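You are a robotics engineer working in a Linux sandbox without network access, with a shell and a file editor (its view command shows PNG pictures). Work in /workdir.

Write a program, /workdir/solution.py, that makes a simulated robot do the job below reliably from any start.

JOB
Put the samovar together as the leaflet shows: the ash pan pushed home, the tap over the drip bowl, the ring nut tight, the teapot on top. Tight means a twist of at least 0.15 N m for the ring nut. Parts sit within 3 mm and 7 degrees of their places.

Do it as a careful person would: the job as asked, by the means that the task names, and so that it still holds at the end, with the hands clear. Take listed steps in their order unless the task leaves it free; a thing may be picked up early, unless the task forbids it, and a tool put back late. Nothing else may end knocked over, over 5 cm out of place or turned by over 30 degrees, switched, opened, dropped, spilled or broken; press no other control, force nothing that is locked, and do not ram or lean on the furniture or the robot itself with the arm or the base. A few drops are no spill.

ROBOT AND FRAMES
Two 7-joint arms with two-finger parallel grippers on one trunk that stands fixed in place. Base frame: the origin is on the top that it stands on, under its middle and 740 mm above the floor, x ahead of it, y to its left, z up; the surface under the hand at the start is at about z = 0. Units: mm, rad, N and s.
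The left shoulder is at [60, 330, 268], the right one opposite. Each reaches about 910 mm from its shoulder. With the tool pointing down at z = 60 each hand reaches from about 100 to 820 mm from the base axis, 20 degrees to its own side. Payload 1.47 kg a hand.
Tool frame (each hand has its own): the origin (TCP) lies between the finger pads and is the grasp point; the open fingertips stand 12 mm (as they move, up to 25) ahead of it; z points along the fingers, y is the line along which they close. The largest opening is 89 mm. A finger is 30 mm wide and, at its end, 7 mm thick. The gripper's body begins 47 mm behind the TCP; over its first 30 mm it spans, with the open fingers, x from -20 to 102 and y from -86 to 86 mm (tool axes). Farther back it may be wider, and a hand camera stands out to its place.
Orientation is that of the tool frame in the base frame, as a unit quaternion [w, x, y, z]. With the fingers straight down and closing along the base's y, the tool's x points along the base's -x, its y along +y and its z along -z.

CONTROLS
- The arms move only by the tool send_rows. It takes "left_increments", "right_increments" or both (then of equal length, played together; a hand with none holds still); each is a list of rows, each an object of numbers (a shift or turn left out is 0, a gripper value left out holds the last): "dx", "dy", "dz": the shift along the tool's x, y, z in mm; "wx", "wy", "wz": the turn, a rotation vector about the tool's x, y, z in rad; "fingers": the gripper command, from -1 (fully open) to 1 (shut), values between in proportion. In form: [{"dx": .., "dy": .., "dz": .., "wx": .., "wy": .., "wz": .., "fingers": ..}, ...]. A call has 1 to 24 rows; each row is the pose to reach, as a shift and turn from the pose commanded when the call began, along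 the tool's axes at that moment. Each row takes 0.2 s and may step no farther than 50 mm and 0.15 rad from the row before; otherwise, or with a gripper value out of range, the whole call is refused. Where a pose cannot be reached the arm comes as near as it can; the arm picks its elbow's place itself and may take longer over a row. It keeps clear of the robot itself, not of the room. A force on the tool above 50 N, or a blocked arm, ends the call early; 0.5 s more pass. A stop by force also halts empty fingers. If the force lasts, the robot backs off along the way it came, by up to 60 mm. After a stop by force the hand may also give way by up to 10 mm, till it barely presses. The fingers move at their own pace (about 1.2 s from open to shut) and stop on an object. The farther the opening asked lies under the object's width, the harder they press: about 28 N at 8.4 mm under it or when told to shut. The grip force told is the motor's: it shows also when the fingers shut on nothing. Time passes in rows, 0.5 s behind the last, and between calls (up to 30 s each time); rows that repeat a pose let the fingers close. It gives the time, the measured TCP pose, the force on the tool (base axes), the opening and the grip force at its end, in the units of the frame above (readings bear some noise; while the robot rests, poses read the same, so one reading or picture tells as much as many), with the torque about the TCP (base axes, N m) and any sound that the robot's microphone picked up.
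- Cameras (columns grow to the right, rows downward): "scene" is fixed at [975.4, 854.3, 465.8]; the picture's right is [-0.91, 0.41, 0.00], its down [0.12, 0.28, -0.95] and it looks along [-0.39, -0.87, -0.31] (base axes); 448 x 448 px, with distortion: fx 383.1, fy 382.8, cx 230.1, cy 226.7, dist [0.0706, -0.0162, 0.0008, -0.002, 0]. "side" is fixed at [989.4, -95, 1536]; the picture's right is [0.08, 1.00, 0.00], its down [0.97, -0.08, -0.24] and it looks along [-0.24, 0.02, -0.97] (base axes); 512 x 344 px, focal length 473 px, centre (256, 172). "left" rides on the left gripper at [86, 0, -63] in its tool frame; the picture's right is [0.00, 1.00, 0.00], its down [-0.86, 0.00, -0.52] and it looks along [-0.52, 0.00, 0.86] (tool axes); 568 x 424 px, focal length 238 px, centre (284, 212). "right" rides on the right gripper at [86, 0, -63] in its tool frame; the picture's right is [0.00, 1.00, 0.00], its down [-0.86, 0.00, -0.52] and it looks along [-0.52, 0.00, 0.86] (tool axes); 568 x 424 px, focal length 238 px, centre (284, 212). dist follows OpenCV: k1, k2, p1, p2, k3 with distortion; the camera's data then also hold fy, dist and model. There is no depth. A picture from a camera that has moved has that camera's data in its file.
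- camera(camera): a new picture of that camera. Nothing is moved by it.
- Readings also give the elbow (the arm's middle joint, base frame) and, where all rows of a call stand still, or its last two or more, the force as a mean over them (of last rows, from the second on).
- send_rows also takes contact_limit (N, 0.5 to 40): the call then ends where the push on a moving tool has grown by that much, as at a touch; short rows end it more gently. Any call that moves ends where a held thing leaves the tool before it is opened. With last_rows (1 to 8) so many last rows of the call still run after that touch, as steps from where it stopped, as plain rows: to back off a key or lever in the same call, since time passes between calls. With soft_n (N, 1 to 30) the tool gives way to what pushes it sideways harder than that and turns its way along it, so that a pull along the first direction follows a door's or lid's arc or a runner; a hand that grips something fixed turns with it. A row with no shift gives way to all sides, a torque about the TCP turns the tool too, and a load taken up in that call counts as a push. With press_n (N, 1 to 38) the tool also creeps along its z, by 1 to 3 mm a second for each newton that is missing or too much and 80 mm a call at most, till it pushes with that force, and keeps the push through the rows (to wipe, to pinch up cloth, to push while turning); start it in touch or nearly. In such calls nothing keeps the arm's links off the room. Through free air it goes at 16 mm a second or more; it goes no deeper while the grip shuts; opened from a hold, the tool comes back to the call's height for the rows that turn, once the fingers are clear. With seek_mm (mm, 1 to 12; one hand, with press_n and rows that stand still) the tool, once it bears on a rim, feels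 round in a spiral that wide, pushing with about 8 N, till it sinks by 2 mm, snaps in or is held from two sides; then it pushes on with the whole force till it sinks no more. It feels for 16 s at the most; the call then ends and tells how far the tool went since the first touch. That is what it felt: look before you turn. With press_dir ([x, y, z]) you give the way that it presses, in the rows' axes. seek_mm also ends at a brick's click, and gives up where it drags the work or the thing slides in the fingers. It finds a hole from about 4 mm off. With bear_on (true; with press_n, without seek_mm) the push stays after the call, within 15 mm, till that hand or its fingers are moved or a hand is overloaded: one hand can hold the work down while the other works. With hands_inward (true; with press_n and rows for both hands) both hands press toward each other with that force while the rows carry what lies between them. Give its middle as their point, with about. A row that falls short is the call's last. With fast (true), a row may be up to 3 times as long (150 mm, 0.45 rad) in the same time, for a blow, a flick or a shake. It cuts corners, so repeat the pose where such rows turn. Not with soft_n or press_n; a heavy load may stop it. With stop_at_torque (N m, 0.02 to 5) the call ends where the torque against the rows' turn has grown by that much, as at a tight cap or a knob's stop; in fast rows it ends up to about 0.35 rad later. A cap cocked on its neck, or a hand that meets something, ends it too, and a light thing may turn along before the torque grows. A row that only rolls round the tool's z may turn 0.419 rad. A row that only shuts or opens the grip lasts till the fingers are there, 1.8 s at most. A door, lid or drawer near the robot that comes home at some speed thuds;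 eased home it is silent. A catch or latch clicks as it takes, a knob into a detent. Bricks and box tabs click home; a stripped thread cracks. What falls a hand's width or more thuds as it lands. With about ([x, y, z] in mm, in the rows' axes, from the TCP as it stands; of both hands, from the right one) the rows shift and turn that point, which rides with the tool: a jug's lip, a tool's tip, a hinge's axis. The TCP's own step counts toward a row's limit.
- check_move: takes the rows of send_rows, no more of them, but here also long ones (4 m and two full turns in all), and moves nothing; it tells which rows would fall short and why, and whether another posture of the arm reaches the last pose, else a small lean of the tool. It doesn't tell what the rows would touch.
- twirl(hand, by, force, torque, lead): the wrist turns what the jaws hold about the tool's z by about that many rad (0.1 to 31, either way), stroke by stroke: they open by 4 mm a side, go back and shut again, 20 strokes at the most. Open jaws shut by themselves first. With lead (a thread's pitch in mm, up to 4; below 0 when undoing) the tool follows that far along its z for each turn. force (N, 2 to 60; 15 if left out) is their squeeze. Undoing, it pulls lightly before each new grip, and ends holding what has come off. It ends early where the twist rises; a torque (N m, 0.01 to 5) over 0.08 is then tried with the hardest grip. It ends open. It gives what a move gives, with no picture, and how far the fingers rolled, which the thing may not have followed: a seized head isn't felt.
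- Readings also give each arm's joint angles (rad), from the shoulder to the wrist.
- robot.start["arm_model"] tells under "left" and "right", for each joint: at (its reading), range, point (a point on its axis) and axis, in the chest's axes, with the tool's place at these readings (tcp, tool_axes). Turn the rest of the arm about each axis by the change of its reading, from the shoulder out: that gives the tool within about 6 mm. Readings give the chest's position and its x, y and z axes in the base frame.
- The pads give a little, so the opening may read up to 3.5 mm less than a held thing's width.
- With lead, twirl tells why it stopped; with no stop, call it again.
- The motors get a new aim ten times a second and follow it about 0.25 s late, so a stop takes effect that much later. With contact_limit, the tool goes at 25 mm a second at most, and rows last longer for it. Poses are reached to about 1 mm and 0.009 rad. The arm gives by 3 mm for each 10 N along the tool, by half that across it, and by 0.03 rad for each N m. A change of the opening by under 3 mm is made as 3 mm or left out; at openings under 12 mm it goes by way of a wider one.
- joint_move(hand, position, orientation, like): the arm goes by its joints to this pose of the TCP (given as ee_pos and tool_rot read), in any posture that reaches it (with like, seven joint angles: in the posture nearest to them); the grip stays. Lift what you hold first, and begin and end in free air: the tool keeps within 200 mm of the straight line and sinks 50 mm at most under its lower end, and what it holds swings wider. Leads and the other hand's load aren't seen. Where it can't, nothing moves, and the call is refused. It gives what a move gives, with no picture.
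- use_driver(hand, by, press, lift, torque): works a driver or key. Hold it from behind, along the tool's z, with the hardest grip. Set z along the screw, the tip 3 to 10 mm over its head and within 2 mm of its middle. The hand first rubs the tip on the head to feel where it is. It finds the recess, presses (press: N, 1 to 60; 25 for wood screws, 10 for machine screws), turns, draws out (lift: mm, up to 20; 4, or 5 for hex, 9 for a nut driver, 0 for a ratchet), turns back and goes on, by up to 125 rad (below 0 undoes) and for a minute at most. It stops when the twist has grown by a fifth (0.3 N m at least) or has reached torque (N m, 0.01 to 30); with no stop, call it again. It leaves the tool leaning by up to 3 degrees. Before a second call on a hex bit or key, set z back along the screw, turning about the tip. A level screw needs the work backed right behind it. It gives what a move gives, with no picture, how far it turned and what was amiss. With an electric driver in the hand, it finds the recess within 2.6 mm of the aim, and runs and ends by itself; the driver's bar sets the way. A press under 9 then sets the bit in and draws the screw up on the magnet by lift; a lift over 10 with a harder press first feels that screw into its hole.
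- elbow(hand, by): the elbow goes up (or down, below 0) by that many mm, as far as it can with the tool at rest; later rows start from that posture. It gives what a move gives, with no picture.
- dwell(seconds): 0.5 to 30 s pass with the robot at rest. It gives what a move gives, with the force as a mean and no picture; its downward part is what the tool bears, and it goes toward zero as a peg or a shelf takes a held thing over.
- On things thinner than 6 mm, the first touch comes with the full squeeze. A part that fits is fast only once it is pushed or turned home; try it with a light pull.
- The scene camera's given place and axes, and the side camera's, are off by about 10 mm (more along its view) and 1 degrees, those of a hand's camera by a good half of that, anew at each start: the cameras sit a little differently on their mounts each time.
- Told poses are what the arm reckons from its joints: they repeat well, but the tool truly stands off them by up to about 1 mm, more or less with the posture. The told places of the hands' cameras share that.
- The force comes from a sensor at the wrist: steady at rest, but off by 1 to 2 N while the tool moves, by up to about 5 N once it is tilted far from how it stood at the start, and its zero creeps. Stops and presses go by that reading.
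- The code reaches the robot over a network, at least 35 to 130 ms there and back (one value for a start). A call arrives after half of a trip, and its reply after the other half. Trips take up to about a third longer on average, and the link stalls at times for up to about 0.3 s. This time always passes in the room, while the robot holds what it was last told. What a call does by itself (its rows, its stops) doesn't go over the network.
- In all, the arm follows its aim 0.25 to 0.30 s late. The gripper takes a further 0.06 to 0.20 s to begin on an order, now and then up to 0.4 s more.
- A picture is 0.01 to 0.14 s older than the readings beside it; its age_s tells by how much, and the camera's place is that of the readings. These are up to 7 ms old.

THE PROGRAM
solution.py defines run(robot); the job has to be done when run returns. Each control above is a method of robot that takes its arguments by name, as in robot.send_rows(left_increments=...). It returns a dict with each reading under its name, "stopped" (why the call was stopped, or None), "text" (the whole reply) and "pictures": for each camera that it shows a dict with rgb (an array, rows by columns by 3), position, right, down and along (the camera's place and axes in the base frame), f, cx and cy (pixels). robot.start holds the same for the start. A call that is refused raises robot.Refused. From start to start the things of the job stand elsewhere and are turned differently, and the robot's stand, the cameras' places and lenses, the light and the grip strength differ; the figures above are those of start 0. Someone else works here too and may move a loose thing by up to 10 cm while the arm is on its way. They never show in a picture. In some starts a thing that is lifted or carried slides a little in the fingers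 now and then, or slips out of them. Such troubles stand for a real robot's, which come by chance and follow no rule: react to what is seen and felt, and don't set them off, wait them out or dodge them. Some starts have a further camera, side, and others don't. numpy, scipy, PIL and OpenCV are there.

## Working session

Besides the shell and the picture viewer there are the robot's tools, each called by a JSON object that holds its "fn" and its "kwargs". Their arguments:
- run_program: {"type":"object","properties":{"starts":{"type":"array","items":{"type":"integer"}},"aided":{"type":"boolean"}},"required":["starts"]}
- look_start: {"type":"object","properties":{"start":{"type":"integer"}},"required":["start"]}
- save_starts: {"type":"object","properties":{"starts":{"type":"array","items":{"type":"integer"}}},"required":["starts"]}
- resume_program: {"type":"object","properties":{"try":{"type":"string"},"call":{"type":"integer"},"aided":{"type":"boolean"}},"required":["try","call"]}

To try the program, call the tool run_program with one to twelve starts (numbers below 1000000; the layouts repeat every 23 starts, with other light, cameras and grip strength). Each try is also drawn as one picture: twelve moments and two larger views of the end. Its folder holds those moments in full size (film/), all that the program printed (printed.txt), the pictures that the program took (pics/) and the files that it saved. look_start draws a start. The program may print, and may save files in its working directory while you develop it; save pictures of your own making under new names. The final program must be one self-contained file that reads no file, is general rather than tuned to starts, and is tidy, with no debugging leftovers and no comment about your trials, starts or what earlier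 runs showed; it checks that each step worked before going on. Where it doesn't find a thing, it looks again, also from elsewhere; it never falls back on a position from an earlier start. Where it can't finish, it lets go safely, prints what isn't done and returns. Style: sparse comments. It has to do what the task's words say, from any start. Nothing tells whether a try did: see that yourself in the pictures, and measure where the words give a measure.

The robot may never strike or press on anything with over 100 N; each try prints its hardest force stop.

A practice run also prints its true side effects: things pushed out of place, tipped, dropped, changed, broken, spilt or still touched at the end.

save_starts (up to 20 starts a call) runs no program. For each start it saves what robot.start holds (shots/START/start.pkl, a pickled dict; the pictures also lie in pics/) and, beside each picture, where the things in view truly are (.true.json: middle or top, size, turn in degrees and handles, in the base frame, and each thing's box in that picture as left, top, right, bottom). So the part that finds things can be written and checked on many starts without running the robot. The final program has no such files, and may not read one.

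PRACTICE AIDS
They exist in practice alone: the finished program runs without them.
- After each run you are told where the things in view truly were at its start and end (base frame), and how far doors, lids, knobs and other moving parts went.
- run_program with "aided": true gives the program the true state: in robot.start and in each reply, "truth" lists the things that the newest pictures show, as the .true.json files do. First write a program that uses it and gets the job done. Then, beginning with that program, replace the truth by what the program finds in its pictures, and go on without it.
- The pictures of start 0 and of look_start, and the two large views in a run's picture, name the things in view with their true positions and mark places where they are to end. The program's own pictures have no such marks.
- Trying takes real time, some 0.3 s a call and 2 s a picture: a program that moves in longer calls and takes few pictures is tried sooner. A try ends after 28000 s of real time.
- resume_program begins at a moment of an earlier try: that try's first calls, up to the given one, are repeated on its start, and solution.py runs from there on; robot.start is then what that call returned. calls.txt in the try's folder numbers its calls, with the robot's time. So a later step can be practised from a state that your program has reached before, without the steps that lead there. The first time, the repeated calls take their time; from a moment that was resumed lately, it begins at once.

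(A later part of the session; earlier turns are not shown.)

```bash
cd /workdir; cat src/i_job.py
```

```text
# ---------------------------------------------------------------- the job

HELD = 1.2, 1.2, .4, .05, .05, .05
SLID = 2.5, 2.5, 2.5, .08, .08, .08
STANDING = 3, 3, .3, .002, .002, .01
SEATED = 3, 3, .4, .004, .004, .1
LEVEL_NUDGES = [(x, 0) for x in (0, 1.7, -1.7, 3.2, -3.2, .8, -.8)]
NUDGES = [(0, 0), (1.8, 0), (-1.2, 1.5), (-1, -1.7), (0, 0), (1.2, 2.5), (-3, 0), (1.5, -2.5)]
TRIES = 8
TIGHT = .2


def apart(A, B):
    return norm(A[:3, 3] - B[:3, 3]), norm(turn_of(A[:3, :3] @ B[:3, :3].T))


def levelled(M, p):
    """The level motion that takes the point p across the table as M does."""
    spin = upright((0, 0, 0), yaw_of(M))
    return shifted(spin, (apply(M, p) - apply(spin, p)) * [1, 1, 0])


class Job(Station):
    """Taking, putting and checking the parts."""

    # taking

    def choose(self, part, place, entry):
        with self.as_if_parked():
            choice = self.plan.transfer(part, place, entry)
        if choice is None:
            raise Setback(f'no grip for the {part.name}')
        return choice

    def take(self, part, place, entry):
        """Grasp the part with a grip that suits the place; returns the hand."""
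        views = self.inspect(part, self.use(self.choose(part, place, entry)[0]))
        hand, T, grip = self.choose(part, place, entry)
        self.approach(hand, T)
        hand.grip(part.opening)
        view = hand.look()
        pose, match = self.settle(part, views + [view], part.pose)
        fresh = self.refit(part, [view], (1, 1, 1, .02, .02, .02), pose, blurs=FINE)[1]
        planned, T = T, pose @ inv(part.pose) @ T
        if min(match, fresh) < GOOD or np.any(np.greater(apart(T, planned), (4, .15))):
            raise Setback(f'the {part.name} has moved')
        part.pose = pose
        self.grasp(part, hand, T, grip)
        return hand

    def fetch(self, part, place, entry):
        hand = self.take(part, place, entry)
        for height, pace in (15, 5), (45, 12):
            hand.move(raised(hand.pose, height), pace)
            hand.check_grip()
        self.check_load(hand, hand.look())
        return hand

    def grasp(self, part, hand, T, grip):
        part.tried.append(T[:3, :3])
        if not (hand.move(backed(T, 35), contact_limit=8) and hand.move(T, 5, contact_limit=6)):
            hand.move(backed(T, BACK))
            raise Setback(f'the fingers met something at the {part.name}')
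        hand.grip(min(part.widths) - part.squeeze)
        misfit = abs(hand.width + 1.5 - np.array(part.widths))
        grip = upright((0, 0, 0), misfit.argmin() * np.pi / 2) @ grip
        if misfit.min() > 3.5:
            hand.grip(part.opening)
            hand.move(backed(T, BACK))
            raise Setback(f'the grip missed the {part.name}')
        hand.load, hand.hold, hand.held, hand.bumped = part, hand.width, inv(hand.pose) @ T @ inv(grip), False
        hand.held[1, 3] -= (hand.held @ grip)[1, 3]

    def check_load(self, hand, view):
        """Update how the load sits in the fingers."""
        hand.check_grip()
        part = hand.load
        expected = len(view.outline(part.shape, hand.load_pose())[0]) + 1

        def fitted(start, give=SLID):
            T, match = self.refit(part, [view], give, start, blurs=WIDE)
            return T, match * min(1.15 * len(view.outline(part.shape, T)[0]) / expected, 1)

        T, match = fitted(hand.load_pose(), HELD)
        for _ in range(2):
            slid = best_fit(map(fitted, hand.slides(T)))
            if slid[1] <= 1.135 * match:
                break
            T, match = slid
        if match < .25:
            raise Setback(f'the {part.name} has shifted in the fingers')
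        hand.held, part.pose, view.load = inv(hand.pose) @ T, T, [(part.shape, T)]

    # putting

    def carry(self, hand, place, entry):
        """Bring the load over the start of its way in; returns the pose it is to get."""
        twins, cost = self.plan.puts(hand, hand.load, place, entry, inv(hand.held)[None])
        T = twins @ inv(hand.held)
        q, _ = hand.arm.solve(shifted(T, standoff(entry, HOVER)), hand.arm.solve(T)[0])
        cost = cost[:, 0] + .3 * abs(q - hand.q).max(1)
        if not np.isfinite(cost.min()):
            raise Setback(f'the {hand.load.name} cannot be put with this grip')
        self.go(hand, q[cost.argmin()])
        return twins[cost.argmin()]

    def sight(self, part, views, focus):
        """The correction to the pose of the samovar, without the part, that these views give near `focus`."""
        group = [other for other in self.assembly() if other is not part]
        others = [other for other in self.plan.known(self.board, *group) if other is not part or part.placed]
        M, match = fit(bodies(group), views, bodies(others), STANDING, focus=focus)
        if match < .15 and part.shape.radius < 75:
            raise self.base.missed('is not where it was')
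        return M if match > GOOD else np.eye(4)

    def sight_in(self, hand, goal, entry, views):
        """The goal as the hand's camera sees it, with one more picture."""
        views.append(hand.look())
        self.check_load(hand, views[-1])
        focus = goal[:3, 3] + entry
        return levelled(self.sight(hand.load, views[-2:], focus), focus) @ goal

    def advance(self, hand, goal, way):
        """Move the load by feel toward the goal, slowly at first; returns how far short it stays."""
        part, level = hand.load, way[2] == 0
        beyond = 0 if part.drop else 3
        for reach, pace, limit in zip((12, np.inf), (1.4, 10), part.push):
            left = hand.load_pose()[:3, 3] - goal[:3, 3]
            step = min(left @ way + beyond, reach) * way + level * (reach > 12) * (left[2] - 1) * UP
            if not hand.bring(shifted(hand.load_pose(), -step), pace, contact_limit=limit, soft_n=1.5):
                break
            if left @ way + beyond <= reach:
                break
        return (hand.load_pose()[:3, 3] - goal[:3, 3]) @ way

    def feed(self, hand, goal, seen, entry, start, views):
        """Put the load in from `start` on its way to the goal; where it sticks, try again beside that."""
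        part, way = hand.load, unit(entry)
        for nudge in NUDGES if way[2] else LEVEL_NUDGES:
            hand.bring(shifted(seen, standoff(start, 3) + goal[:3, :2] @ nudge), 4, contact_limit=5)
            short = self.advance(hand, seen, way)
            if short < part.short:
                hand.let_go()
                return
            start = min(short + 3, norm(entry)) * way
            hand.bring(shifted(hand.load_pose(), (norm(start) + 5 - short) * way), 4, contact_limit=8)
            seen = self.sight_in(hand, goal, entry, views)
        if hand.bring(shifted(hand.load_pose(), entry - start), 10, contact_limit=10):
            hand.bring(shifted(seen, standoff(entry, HOVER)), 8, contact_limit=8)
            raise Setback(f'the {part.name} will not go in')
        hand.let_go()

    @contextmanager
    def placing(self, hand):
        """What leaves the fingers on its way in counts as placed until a look says otherwise."""
        part, part.placed = hand.load, False
        try:
            yield
        except Setback:
            if hand.load:
                raise
        part.count_placed()

    def insert(self, hand):
        place, entry = hand.load.lead_in()
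        seen = goal = self.carry(hand, place, entry)
        views = []
        with self.placing(hand):
            for gap in (HOVER, 8):
                hand.bring(shifted(seen, standoff(entry, gap)), 8, contact_limit=8)
                seen = self.sight_in(hand, goal, entry, views)
            self.feed(hand, goal, seen, entry, entry, views)

    def set_down(self, hand, spot):
        goal = self.carry(hand, raised(spot, 8), 0 * UP)
        with suppress(Setback):
            self.check_load(hand, hand.look())
        if hand.load and hand.bring(goal, 8, contact_limit=6):
            hand.bring(raised(goal, -13), 3, contact_limit=5)
        if hand.load:
            hand.let_go()

    def put_away(self, hand):
        """Get rid of the load: on a free spot if there is one, else on what lies below."""
        part, grip = hand.load, inv(hand.held)[None]
        spots = (T for T in islice(self.plan.free_spots(part, self.board, self.base.pose[:3, 3]), 80)
                 if np.isfinite(self.plan.puts(hand, part, raised(T, 8), 0 * UP, grip)[1]).any())
        for spot in islice(spots, 3):
            with suppress(Setback):
                self.set_down(hand, spot)
            if not hand.load:
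                return
        lowest = apply(hand.load_pose(), part.shape.skin)[:, 2].min()
        hand.move(raised(hand.pose, -lowest), 10, contact_limit=5)
        hand.let_go().lost = True

    # checking

    def shift_samovar(self, M):
        for part in self.assembly():
            part.pose = M @ part.pose

    def own_edges(self, part, views):
        """How clearly those edges of a placed part show that the parts below it don't account for."""
        below, found = bodies(other for other in self.assembly() if other is not part), [0]
        for view in views:
            p, tangent, _ = view.outline(part.shape, part.pose, below)
            behind = [view.outline(*body, below[:k] + below[k + 1:])[0] for k, body in enumerate(below)]
            own = cdist(view.project(p), view.project(np.concatenate(behind))).min(1, initial=np.inf) > 3.5
            found += list(view.edges(p[own], tangent[own], 1.3)[2]) if own.any() else []
        return np.mean(found)

    def measure(self, part, views):
        """Add to the views of a placed part; tells whether it sits as it should."""
        views += self.views_of(part, self.hand_at_work(), views)
        focus = part.centre()
        M = self.sight(part, views, focus)
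        self.shift_samovar(M)
        home, entry = part.seated(), part.home()[:3, :3] @ part.entry
        part.pose, match = self.refit(part, views, SEATED, home)
        starts = [home]
        if match < SURE:
            starts += [shifted(home, s * unit(entry)) for s in np.arange(12, norm(entry) + 9, 12)]
            starts += [shifted(home, entry) @ frame(R=turn(ring_points(.4, 0, a))) for a in np.arange(5) * 1.26]
        T, loose_match = best_fit(self.refit(part, views, FREE, start) for start in starts)
        if loose_match > match + .08 and T[2, 3] > home[2, 3] - 3.5:
            part.pose, match = T, loose_match
        present = match > GOOD and self.own_edges(part, views) > part.plain
        self.shift_samovar(levelled(M, focus) @ inv(M))
        if not present:
            raise part.missed('is not in its place')
        distance, angle = apart(part.pose, part.nearest_home())
        return distance < part.leeway and angle < rad(4.5)

    def sits_well(self, part):
        views = []
        return self.measure(part, views) or self.measure(part, views)

    def adjust(self, part):
        """Take a part that sits badly and put it right."""
        part.suit_grips()
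        hand, T, grip = self.choose(part, part.pose, 0 * UP)
        self.approach(hand, T)
        hand.grip(part.opening)
        goal, entry = raised(part.nearest_home(), part.drop), part.lead_in()[1]
        depth = max((part.pose[:3, 3] - goal[:3, 3]) @ unit(entry), 0)
        self.grasp(part, hand, T, grip)
        with self.placing(hand):
            hand.bring(raised(hand.load_pose(), 2), 2, contact_limit=12)
            self.feed(hand, goal, goal, entry, depth * unit(entry), [])

    def confirm(self, part):
        self.doubts.discard(part.name)
        for _ in range(2):
            if self.sits_well(part):
                return
            distance, angle = apart(part.pose, part.nearest_home())
            if part.fin and distance < part.leeway and tilt_of(part.pose) < .08:
                self.square_up(part)
            elif norm(part.entry) < 60 and angle > .3:
                part.placed = False
                raise Setback(f'the {part.name} sits askew')
            else:
                (self.tighten if part is self.nut else self.adjust)(part)
        if not self.sits_well(part):
            if apart(part.pose, part.nearest_home())[0] > 5:
                raise Setback(f'the {part.name} will not sit in its place')
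            self.doubts.add(part.name)

    def easiest(self, T, width, target):
        """The (hand, tool pose) that gets most easily to one of the poses with that opening, or None."""
        legs = [(backed(T, d), width, self.plan.known()) for d in APPROACH]
        with self.as_if_parked():
            cost = np.array([self.plan.rate(hand, legs, target)[0] for hand in self.hands])
        return (self.hands[cost.min(1).argmin()], T[cost.min(0).argmin()]) if np.isfinite(cost.min()) else None

    def square_up(self, part):
        """Turn a part that pivots freely to its place by closing the fingers on its fin."""
        poses, width, opening = part.fin
        choice = self.easiest(part.home() @ poses, opening, part)
        if choice:
            hand, T = choice
            self.approach(hand, T)
            hand.grip(opening)
            M = self.sight(part, [hand.look()], T[:3, 3])
            if hand.move(levelled(M, T[:3, 3]) @ T, 8, contact_limit=5):
                hand.grip(width - 3)
                hand.grip(opening)
            hand.back_off()

    def nut_grip(self):
        nut = self.nut
        return self.easiest(nut.home() @ pinches((0, 0, 11), 12, nut.width, range(0, 360, 30), [0]), nut.opening, nut)

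    def tighten(self, nut):
        choice = self.nut_grip()
        if choice is None:
            raise Setback('the ring nut is out of reach')
        hand, T = choice
        self.approach(hand, T)
        hand.grip(nut.width + 12)
        try:
            view = hand.look()
            nut.pose = raised(nut.home(), 6)
            M = self.sight(nut, [view], nut.centre())
            hand.move(M @ T, 8, contact_limit=6)
            hand.grip(nut.width - 4)
            if abs(hand.width - nut.width + 1) > 2.5:
                raise nut.missed('is not on the chimney')
            if not any(hand.twirl(TIGHT + .05) and hand.resists(nut.width, TIGHT) for _ in range(6)):
                raise Setback('the ring nut will not get tight')
        finally:
            hand.grip(nut.width + 12)
            hand.back_off()
        nut.pose = nut.home()

    # making way

    def buildable(self):
        """Whether each part in turn could be put on the base where it stands."""
        poses, passed = [part.pose for part in self.parts], True
        for part in self.parts:
            part.pose = None
        for part in self.parts:
            passed = passed and self.plan.can_put(part) and (part is not self.nut or self.nut_grip())
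            part.pose, part.placed = part.home(), True
        for part, pose in zip(self.parts, poses):
            part.pose, part.placed = pose, False
        return passed

    def hindrances(self, part):
        """Things whose moving would help the part to its place, each with the test that its new spot has to pass."""
        plan, loose = self.plan, [p for p in self.loose() if p is not part and p.pose is not None]
        bare, direct = len(self.assembly()) == 1, lambda: plan.transfer(part, *part.lead_in())
        if bare and not self.buildable():
            stuck = self.base
            yield stuck, lambda: plan.can_put(part) and self.buildable()
            yield stuck, self.buildable
        elif direct():
            return
        else:
            stuck = part
            yield part, direct if tilt_of(part.pose) < UPTURNED else lambda: True
            for test in direct, lambda: plan.can_put(part) and plan.can_take(part):
                blockers = plan.blockers(test, loose)
                for stuck in blockers[::-1]:
                    yield stuck, partial(plan.without, [p for p in blockers if p is not stuck], test)
            if bare:
                yield self.base, lambda: direct() and self.buildable()
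        for other in sorted(loose, key=stuck.distance):
            if 0 < stuck.distance(other) < 220:
                yield other, lambda: min(other.distance(stuck), other.distance(self.base)) > 220
        raise Setback(f'the {part.name} is out of reach')

    def spot_for(self, part, wanted):
        """A free spot that the part can be brought to and where the test `wanted` passes, or None."""
        takes, pose = [self.plan.takes(hand, part) for hand in self.hands], part.pose
        for spot in islice(self.plan.free_spots(part, self.board, self.base.pose[:3, 3]), 80):
            if self.plan.transfer(part, spot, 0 * UP, takes):
                part.pose = spot
                suits, part.pose = wanted(), pose
                if suits:
                    return spot
        return None

    def set_aside(self, part, spot):
        if part.heavy:
            hand = self.take(part, spot, 0 * UP)
            hand.bring(spot, 4, contact_limit=25)
            hand.let_go()
        else:
            hand = self.fetch(part, spot, 0 * UP)
            self.set_down(hand, spot)
        part.tried = []
        self.inspect(part, hand)
        part.suit_grips()

    def make_way(self, part):
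        """Move what keeps the part from going straight to its place."""
        for _ in range(6):
            try:
                with self.as_if_parked():
                    moves = ((thing, self.spot_for(thing, wanted)) for thing, wanted in self.hindrances(part))
                    move = next((move for move in moves if move[1] is not None), None)
            except Setback:
                self.inspect(part, self.hand_near(part.centre()))
                raise
            if move is None:
                return
            self.set_aside(*move)

    # the steps

    def locate(self, part, due=False):
        """Find a lost part: near where it was, on the samovar if it is due there, or anywhere."""
        self.search(part)
        if part.lost and due:
            part.pose = part.home()
            part.count_placed()
            with suppress(Setback):
                self.measure(part, [])
        if part.lost:
            part.pose = None
            self.survey()
        if part.lost:
            raise Setback(f'the {part.name} was not found')

    def recover(self, wanted):
        """Empty the hands and find what has been lost."""
        for hand in self.hands:
            if hand.load:
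                self.put_away(hand)
        if self.base.lost:
            placed = self.assembly()[1:]
            for part in placed:
                part.pose = None
            self.locate(self.base)
            for part in placed:
                part.pose = part.home()
        for part in self.loose():
            if part.lost and (part is wanted or part.pose is not None):
                self.locate(part, part is wanted)

    def mount(self, part):
        self.recover(part)
        for other in self.loose():
            other.suit_grips()
        if not part.placed:
            self.make_way(part)
            self.insert(self.fetch(part, *part.lead_in()))
        if part is self.nut:
            self.tighten(part)
        self.confirm(part)
        if part is self.tank and abs(yaw_of(inv(part.home()) @ part.pose)) > .015:
            self.square_up(part)
            self.confirm(part)
        for hand in self.hands:
            hand.blocked.clear()

    def finish(self):
        for hand in self.hands:
            if hand.load:
                self.put_away(hand)
        for hand in self.hands:
            with suppress(Setback):
                self.park(hand)


def persist(step, *args):
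    for _ in range(TRIES - 1):
        with suppress(Setback):
            return step(*args)
    return step(*args)


def run(robot):
    job = Job(robot)
    # what lies open is looked at once more at the end, as the later steps shake it
    steps = job.parts + [part for part in job.parts if part.exposed]
    try:
        persist(job.survey)
        while steps:
            persist(job.mount, steps[0])
            steps.pop(0)
    except Setback as setback:
        left = [part.name for part in job.parts if part is steps[0] or not part.placed]
        print(f'Stopped: {setback}. Not done: {", ".join(left)}.')
    job.finish()
    for name in job.doubts:
        print(f'In doubt: the {name} sits a little off its place.')
```

```bash
cd /workdir; cat src/h_job.py src/g_hand.py
```

```text
# ---------------------------------------------------------------- the table

FREE = 10, 10, 10, .3, .3, .3
LEVEL = 5, 5, .7, .003, .003, .1
SLIDING = 20, 20, .5, .002, .002, .1
WIDE, FINE = (5, 3, 2, 1.3, .8), (1.3, .8)
GOOD, SURE, FOUND = .3, .42, .45
TABLE = 100, 870, -770, 770
# camera place (y toward the hand's own side), heading and pitch
OVERVIEW = [((330, 300, 570), 0, 14), ((440, 130, 470), 180, 25), ((440, 420, 500), -150, 35),
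            ((600, 490, 420), -70, 25), ((700, 320, 400), 0, 14), ((700, 90, 400), 0, 14), ((540, 260, 420), 0, 27)]


def around(p, x, y):
    return p[0] - x, p[0] + x, p[1] - y, p[1] + y


class Station:
    """The robot and what it knows of the table: moving about and finding things."""

    def __init__(self, robot):
        self.robot = robot
        self.hands = [Hand(robot, name) for name in HANDS]
        self.base, self.parts = make_parts()
        self.tank, self.nut = (part for part in self.parts if part.name in ('samovar tank', 'ring nut'))
        self.board, self.leaflet, self.stand = make_fixtures()
        self.unseen = Part('unseen', Shape(200, air=[box(170, 850, -700, 700, 0, 275)]), margin=0)
        self.unseen.pose, self.doubts = np.eye(4), set()
        self.plan = Planner(self.hands, [self.unseen, self.board, self.leaflet, self.stand, self.base] + self.parts)

    def assembly(self):
        return [self.base] + [part for part in self.parts if part.placed]

    def loose(self):
        return [part for part in self.parts if not part.placed]

    # moving

    def go(self, hand, q):
        path = self.plan.route(hand, q)
        if path is None:
            raise Setback('no clear way for the arm')
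        for stop in path:
            start = hand.q
            arrived = hand.jump(stop)
            hand.check_grip()
            if not arrived:
                hand.blocked.append(hand.arm.balls(hand.q)[0])
                hand.jump(start)
                raise Setback('the arm was stopped on its way')

    def approach(self, hand, T):
        """Bring the hand to where a straight move leads to the pose."""
        q, ok = hand.arm.solve(backed(T, BACK), hand.arm.solve(T)[0])
        if not ok[0]:
            raise Setback('out of reach')
        self.go(self.use(hand), q[0])

    def park(self, hand):
        if hand.from_rest() > 20:
            self.go(hand, hand.rest)

    def use(self, hand):
        self.park(self.hands[hand is self.hands[0]])
        return hand

    def hand_at_work(self):
        return max(self.hands, key=Hand.from_rest)

    def hand_near(self, p):
        return self.use(min(self.hands, key=lambda hand: norm(hand.arm.shoulder - p)))

    @contextmanager
    def as_if_parked(self):
        actual = [(hand.q, hand.pose) for hand in self.hands]
        for hand in self.hands:
            hand.q, hand.pose = hand.rest, hand.arm.pose(hand.rest)[0]
        try:
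            yield
        finally:
            for hand, state in zip(self.hands, actual):
                hand.q, hand.pose = state

    # seeing

    def overview(self, hand):
        """Pictures of the hand's half of the table from high up."""
        side, pictures = np.sign(hand.arm.shoulder[1]), [hand.picture()]
        for (x, y, z), heading, pitch in OVERVIEW:
            R = hand_axes(side * rad(heading), rad(pitch))
            q, ok = hand.arm.solve([frame([x, side * y, z + lift] - R @ MOUNT[:3, 3], R) for lift in (0, 70, 140)])
            ok &= self.plan.room(self.use(hand), q, hand.width, self.plan.known()).min(1) > 5
            if ok.any():
                self.go(hand, q[ok.argmax()])
                pictures.append(hand.picture())
        return pictures

    def views_at(self, hand, target, distance, count, part=None, besides=()):
        views, eyes = [], [view.eye for view in besides]
        while len(views) < count and len(eyes) < len(besides) + count + 2:
            for more in (0, 60, 130):
                cost, q = self.plan.viewpoint(hand, target, distance + more, part, eyes)
                if cost < 8:
                    break
            if not np.isfinite(cost):
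                break
            eyes.append(apply(hand.arm.pose(q)[0], MOUNT[:3, 3]))
            with suppress(Setback):
                self.go(hand, q)
                views.append(hand.look())
        return views

    def views_of(self, part, hand, besides=()):
        return self.views_at(hand, apply(part.pose, part.sight), 130 + 1.3 * part.shape.radius, 2, part, besides)

    def refit(self, part, views, give=FREE, start=None, **options):
        start = part.pose if start is None else start
        M, match = fit([(part.shape, start)], views, bodies(self.plan.known(part, self.board)), give, **options)
        T = M @ start
        return T @ upright((0, 0, 0), (yaw_of(start) - yaw_of(T)) * (part.turns == ROUND)), match

    def settle(self, part, views, start):
        """The best fit of a loose part near that pose, stood level where it nearly is."""
        T, match = best_fit(self.refit(part, views, start=T) for T in [start] + variants(part, start, self.board))
        floor = 12 * (T[2, 3] > 6)
        if tilt_of(T) < .07 and abs(T[2, 3] - floor) < 5.5:
            T, match = self.refit(part, views, LEVEL, upright([*T[:2, 3], floor], yaw_of(T)), blurs=FINE)
            T = upright([*T[:2, 3], floor], yaw_of(T))
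        elif tilt_of(T) > FALLEN:
            low = apply(T, part.shape.skin)[:, 2].min()
            T = raised(T, np.clip(12 * (low > 6) - low, -3, 3))
        return T, match

    # finding

    def find_fixtures(self, views, tops):
        board, leaflet = self.board, self.leaflet
        ways = [upright((0, 0, 0), rad(yaw)) for yaw in np.arange(-9, 10, 1.5)]
        T, match = best_fit(self.refit(board, views, SLIDING, T, blurs=WIDE[:-1])
                            for _, T in islice(scan(board.shape, ways, tops, (400, 750, -350, 350)), 4))
        if match < .2:
            raise Setback('the board was not found')
        board.pose = upright(T[:3, 3] * [1, 1, 0], yaw_of(T))
        self.stand.pose = board.pose @ frame(self.stand.at)
        for sheet in islice(sloping_sheets(matched_points(views)), 3):
            T, match = best_fit(self.refit(leaflet, views, (8, 8, 5, .03, .03, .03), T, blurs=WIDE[:-1])
                                for T in leaflet_poses(leaflet.shape, *sheet))
            if match > .35 or len(sheet[0]) > 80:
                leaflet.pose = T
                break

    def rated(self, part, views, tops, area, fallen=False):
        """(rating, pose) at the likeliest places that no other thing takes up."""
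        found, others = [], self.plan.known(part, self.board, self.stand)
        for _, T in islice(scan(part.shape, stances(part, fallen), tops, area), 25):
            near = nearest_views(views, apply(T, part.shape.centre), 4)
            if near and not any(overlaps(part, T, other) for other in others):
                T, match = self.settle(part, near, self.refit(part, near, start=T, blurs=(3, 2))[0])
                if -4 < apply(T, part.shape.skin)[:, 2].min() < 20:
                    found.append((match + .3 * colour_match(part.shape, T, near), T))
                if len(found) > 4:
                    break
        return found

    def find(self, parts, views, tops, area):
        """Give the parts the poses that fit best, the big ones first and no two in one place."""
        for part in parts:
            part.pose = None
        big = sorted((part for part in parts if part.shape.radius > 60), key=lambda part: -part.shape.radius)
        ratings = {}
        for group in [[part] for part in big] + [[part for part in parts if part not in big]]:
            for part, (rating, T) in zip(group, shared_out(group, [self.rated(p, views, tops, area) for p in group])):
                part.pose, ratings[part] = T if rating > FOUND else None, rating
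        for part in parts:
            if ratings[part] < .6 and part is not self.base:
                for rating, T in self.rated(part, views, tops, area, fallen=True):
                    if rating > max(ratings[part], FOUND) + .05:
                        part.pose, ratings[part] = T, rating
            part.lost = part.pose is None

    def survey(self):
        """Look over the whole table and find all that is loose; the first time also how the cameras sit."""
        views, first = [], self.board.pose is None
        for hand in self.hands:
            hand.grip(WIDEST)
            self.park(hand)
        for hand in self.hands:
            pictures = self.overview(hand)
            if first:
                hand.calibrate(pictures)
            views += [hand.view(picture) for picture in pictures]
        self.interpret(views, first)

    def interpret(self, views, first):
        tops, self.unseen.pose = [TopView(view) for view in views], None
        try:
            if first:
                self.find_fixtures(views, tops)
            missing = [self.base] * (first or self.base.lost) + self.loose()
            self.find(missing, views, tops, around(self.board.pose[:3, 3], 260, 560) if first else TABLE)
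        finally:
            self.unseen.pose = np.eye(4) if self.base.pose is None else None

    def search(self, part):
        """Look for a lost part near where it was."""
        if part.pose is not None:
            p = part.centre() * [1, 1, 0] + 30 * UP
            views = self.views_at(self.hand_near(p), p, 260 + part.shape.radius, 3, part)
            self.find([part], views, [TopView(view) for view in views], around(p, 150, 150))

    def inspect(self, part, hand):
        views = self.views_of(part, hand)
        T, match = self.settle(part, views, part.pose)
        if match < SURE:
            raise part.missed('is not where it was')
        part.pose = T
        return views


# ---------------------------------------------------------------- hands

# edges of one open finger in the tool frame: from, to, samples, dark side
FINGER_EDGES = [((-13.3, -44.35, 3.9), (-13.3, -44.35, -23.2), 14, 1),
                ((3.1, -44.35, 9.85), (-12.8, -44.35, 9.85), 8, 1),
                ((16.23, -48.8, 9.68), (16.23, -47.2, 9.68), 3, 1),
                ((17.22, -50.89, 8.75), (17.22, -51.1, -4.9), 5, -1),
                ((9.63, -57.62, -9.65), (9.52, -57.81, -26.05), 9, -1),
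                ((9.61, -63.87, -35.18), (10.31, -73.06, -45.17), 10, -1)]


def best_fit(fits):
    return max(fits, key=lambda found: found[1], default=(None, 0))


def dark_edges(grey, u, n, reach):
    """Where the picture rises from dark most steeply across the pixels u, and whether it does so clearly."""
    offset, i = np.arange(-reach - 1, reach + 1.1, .5), np.arange(len(u))
    profile = sample(grey, u[:, None] + offset[:, None] * n[:, None])
    rise = profile[:, 2:] - profile[:, :-2]
    k = (rise * np.exp(-(profile[:, :-2] - 90).clip(0) / 30))[:, 1:-1].argmax(1) + 1
    k = (k + (rise[i, k + 1] > rise[i, k])).clip(1, rise.shape[1] - 2)
    a, b, c = rise[i, k - 1], rise[i, k], rise[i, k + 1]
    peak = offset[k + 1] + .25 * ((c - a) / np.maximum(2 * b - a - c, 1e-3)).clip(-2, 2)
    return u + n * peak[:, None], (b > 8) & (b >= a) & (b >= c) & (u[:, 1] < len(grey) - 4)


def camera_mount(pictures):
    """The hand camera's true pose on the gripper, from pictures of the open fingers."""
    edges = [(np.add(a, t * np.subtract(b, a)) * [1, m, 1], np.subtract(b, a) * [1, m, 1] / 100, dark * m)
             for a, b, count, dark in FINGER_EDGES for m in (1, -1) for t in spread(count, 1)]
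    p, tangent, dark = map(np.array, zip(*edges))
    focal, middle = pictures[0]['f'], np.array([pictures[0]['cx'], pictures[0]['cy']]) - .5
    greys = [blur(picture['rgb'].astype(np.float32).mean(2), .6) for picture in pictures]
    shade = blur(np.median(greys, 0), 1.5)

    def mount(x):
        return MOUNT @ frame(x[:3], turn(x[3:6] / 100))

    def project(x, points):
        c = apply(inv(mount(x)), points)
        return c[:, :2] / c[:, 2:] * focal + middle

    def outward(x):
        u = project(x, p)
        return u, across(u, project(x, p + tangent)) * dark[:, None]

    def stands_out(x):
        u, n = outward(x)
        inner, outer = sample(shade, u - 4 * n), sample(shade, u + 4 * n)
        return np.mean((outer - inner) / (outer + inner + 10) * (outer > 0))

    def refined(x):
        for reach in (10, 6, 4, 2.5, 2):
            u, n = outward(x)
            found, sure = map(np.array, zip(*(dark_edges(grey, u, n, reach) for grey in greys)))
            k = np.nonzero(sure)[1]
            result = least_squares(lambda x: np.r_[((project(x, p)[k] - found[sure]) * n[k]).sum(1) + x[6],
                                                   x * [.05, .05, .03, .5, .5, .5, 3]],
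                                   x, loss='soft_l1' if reach > 3 else 'cauchy', f_scale=reach / 8)
            x = result.x
        return mount(x), (abs(result.fun) < .6).sum()

    sideways = np.linspace(-16, 16, 21)
    guesses = [np.r_[shift, 0, 0, 0, 0] for shift in product(sideways, sideways, np.linspace(-32, 32, 33))]
    return best_fit(map(refined, sorted(guesses, key=stands_out)[-8:]))[0]


def tool_pose(picture):
    u, _, v = np.linalg.svd(np.transpose([picture['right'], picture['down'], picture['along']]))
    return frame(picture['position'], u @ v) @ inv(MOUNT)


class Hand:
    """One arm with its gripper and camera. `load` is the part it holds, `held` that part's pose in the tool."""

    def __init__(self, robot, name):
        self.robot, self.name = robot, name
        chest = frame(robot.start['chest position'], np.transpose(robot.start['chest axes']))
        self.arm = Arm(robot.start['arm_model'][name], chest)
        self.mount, self.offsets = MOUNT, []
        self.load, self.held, self.hold, self.bumped = None, None, 0, False
        spot = self.arm.shoulder + [250, np.copysign(130, self.arm.shoulder[1]), 250]
        self.rest, self.blocked = self.arm.solve(frame(spot, hand_axes(0, 0)))[0][0], []
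        self.read(robot.start)
        self.aim = self.pose[:3, :3]

    def read(self, reply):
        w, x, y, z = reply[self.name + '_tool_rot']
        self.pose = frame(reply[self.name + '_ee_pos'], Rotation.from_quat([x, y, z, w]).as_matrix())
        self.q, self.force = np.array(reply[self.name + '_joint angles']), np.array(reply[self.name + '_force'])
        self.width = min(max(reply[self.name + '_width'], 0), WIDEST)
        return reply

    def rows(self, rows, **options):
        return self.read(self.robot.send_rows(**{self.name + '_increments': rows}, **options))

    def move(self, T, pace=20, **options):
        """Go straight to the pose; tells whether it got there unstopped."""
        shift = self.aim.T @ (T[:3, 3] - self.pose[:3, 3])
        twist = self.aim.T @ turn_of(T[:3, :3] @ self.pose[:3, :3].T)
        count = int(min(max(norm(shift) / pace, norm(twist) / .08), 22)) + 1
        keys = 'dx', 'dy', 'dz', 'wx', 'wy', 'wz'
        rows = [dict(zip(keys, (np.r_[shift, twist] * (k + 1) / count).tolist())) for k in range(count)]
        stopped = self.rows(rows + rows[-1:], **options)['stopped']
        self.aim = self.aim @ turn(twist)
        if stopped or norm(turn_of(self.aim.T @ self.pose[:3, :3])) > .03:
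            self.aim = self.pose[:3, :3]
        return not stopped

    def bring(self, T, pace, **options):
        """Move the load straight to the pose; tells whether it got there unstopped."""
        arrived = self.move(T @ inv(self.held), pace, **options)
        self.bumped |= not arrived
        self.check_grip()
        return arrived

    def load_pose(self):
        return self.pose @ self.held

    def slides(self, T):
        """Poses that the load may have taken from T by swinging or sliding between the pads."""
        p, tip = apply(inv(self.pose) @ T, self.load.shape.skin), fingertip(self.width)
        off = norm(p - np.c_[p[:, 0].clip(-14, 14), np.sign(p[:, 1]) * self.width / 2, p[:, 2].clip(tip - 30, tip)],
                   axis=1)
        pinch = apply(self.pose, p[off < off.min() + 2].mean(0) * [1, 0, 1])
        droop = np.cross(UP, apply(T, self.load.shape.centre) - pinch)
        swings = [0 * UP] + [angle * unit(droop) for angle in (.15, .3, .48) if norm(droop) > 20]
        moves = list(product(swings, (0, 6, 13)))[1:]
        if self.load.shape.radius > 100:
            moves += [(angle * self.pose[:3, 1] + sag * unit(droop), 3)
                      for angle, sag in product((-.45, -.3, -.15, .15, .3, .45), (0, .1))]
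        elif self.bumped:
            moves += [(angle * self.pose[:3, 1], 0) for angle in (-.65, -.42, -.2, .2, .42, .65)]
            moves += [(angle * T[:3, 2], 0) for angle in (-.2, .2) if self.load.turns < ROUND]
        return [frame(pinch - sunk * UP, turn(swing)) @ frame(-pinch) @ T for swing, sunk in moves]

    def from_rest(self):
        return norm((self.pose - self.arm.pose(self.rest)[0])[:3, 3])

    def jump(self, q):
        """Go to the posture by a straight move of the joints; tells whether it got there unstopped."""
        T = self.arm.pose(q)[0]
        x, y, z, w = Rotation.from_matrix(T[:3, :3]).as_quat().tolist()
        try:
            reply = self.read(self.robot.joint_move(hand=self.name, position=T[:3, 3].tolist(),
                                                    orientation=[w, x, y, z], like=q.tolist()))
        except self.robot.Refused:
            steps = np.linspace(self.q, q, int(4 * abs(q - self.q).max()) + 3)[1:]
            return all(self.move(step, 35) for step in self.arm.pose(steps))
        self.aim = self.pose[:3, :3] if reply['stopped'] else T[:3, :3]
        return not reply['stopped']

    def grip(self, width):
        self.rows([{'fingers': float(np.clip(1 - 2 * width / WIDEST, -1, 1))}] * 2)

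    def twirl(self, torque):
        """Screw on what is between the fingers; tells whether it came to a stop."""
        reply = self.read(self.robot.twirl(hand=self.name, by=12, force=20, torque=torque, lead=3))
        self.aim = self.pose[:3, :3]
        return 'twist' in (reply['stopped'] or '')

    def resists(self, width, torque):
        """Whether what is between the fingers withstands that twist."""
        self.grip(width - 10)
        reply = self.rows([{'wz': .02 * k} for k in range(1, 13)], stop_at_torque=torque)
        self.grip(width + 8)
        self.aim = self.pose[:3, :3]
        return 'torque' in (reply['stopped'] or '')

    def check_grip(self):
        if self.load and self.width < self.hold - 3:
            raise self.let_go().missed('slipped out')

    def let_go(self):
        part, self.load = self.load, None
        part.pose = self.load_pose()
        self.grip(part.width + 10)
        self.back_off()
        return part

    def back_off(self):
        self.move(backed(self.pose, 25), 8)
        self.move(backed(self.pose, BACK - 25))

    def picture(self):
        picture = self.robot.camera(camera=self.name)['pictures'][self.name]
        self.offsets.append(apply(inv(tool_pose(picture)), self.pose[:3, 3]))
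        self.pose = self.pose_in(picture)
        return picture

    def pose_in(self, picture):
        """The tool's pose by the picture's data, less their steady offset from the arm's readings."""
        return tool_pose(picture) @ frame(np.median(self.offsets, 0))

    def view(self, picture):
        pose = self.pose_in(picture)
        return View(picture, pose @ self.mount, [apply(pose, c) for c in gripper_corners(self.width)])

    def calibrate(self, pictures):
        """Find the camera's mount by the fingers, then turn it about them till the pictures agree with each other."""
        self.mount = by_fingers = camera_mount(pictures)
        poses = np.array([self.pose_in(picture) for picture in pictures])
        numbers, rays = like_spots([self.view(picture) for picture in pictures])

        def mount(x):
            return frame(R=turn(x / 100)) @ by_fingers

        def misses(x, k):
            return np.r_[240 * crossings(poses @ mount(x), numbers[:, k], rays[:, k])[1] / reach[k], x]

        x = np.zeros(3)
        for slack in (4, 2, 1):
            _, miss, reach, cross = crossings(poses @ mount(x), numbers, rays)
            x = least_squares(misses, x, args=[cross & (abs(miss) < slack * reach / 80)], loss='cauchy',
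                              f_scale=slack / 2).x
        self.mount = mount(x)

    def look(self):
        return self.view(self.picture())
```

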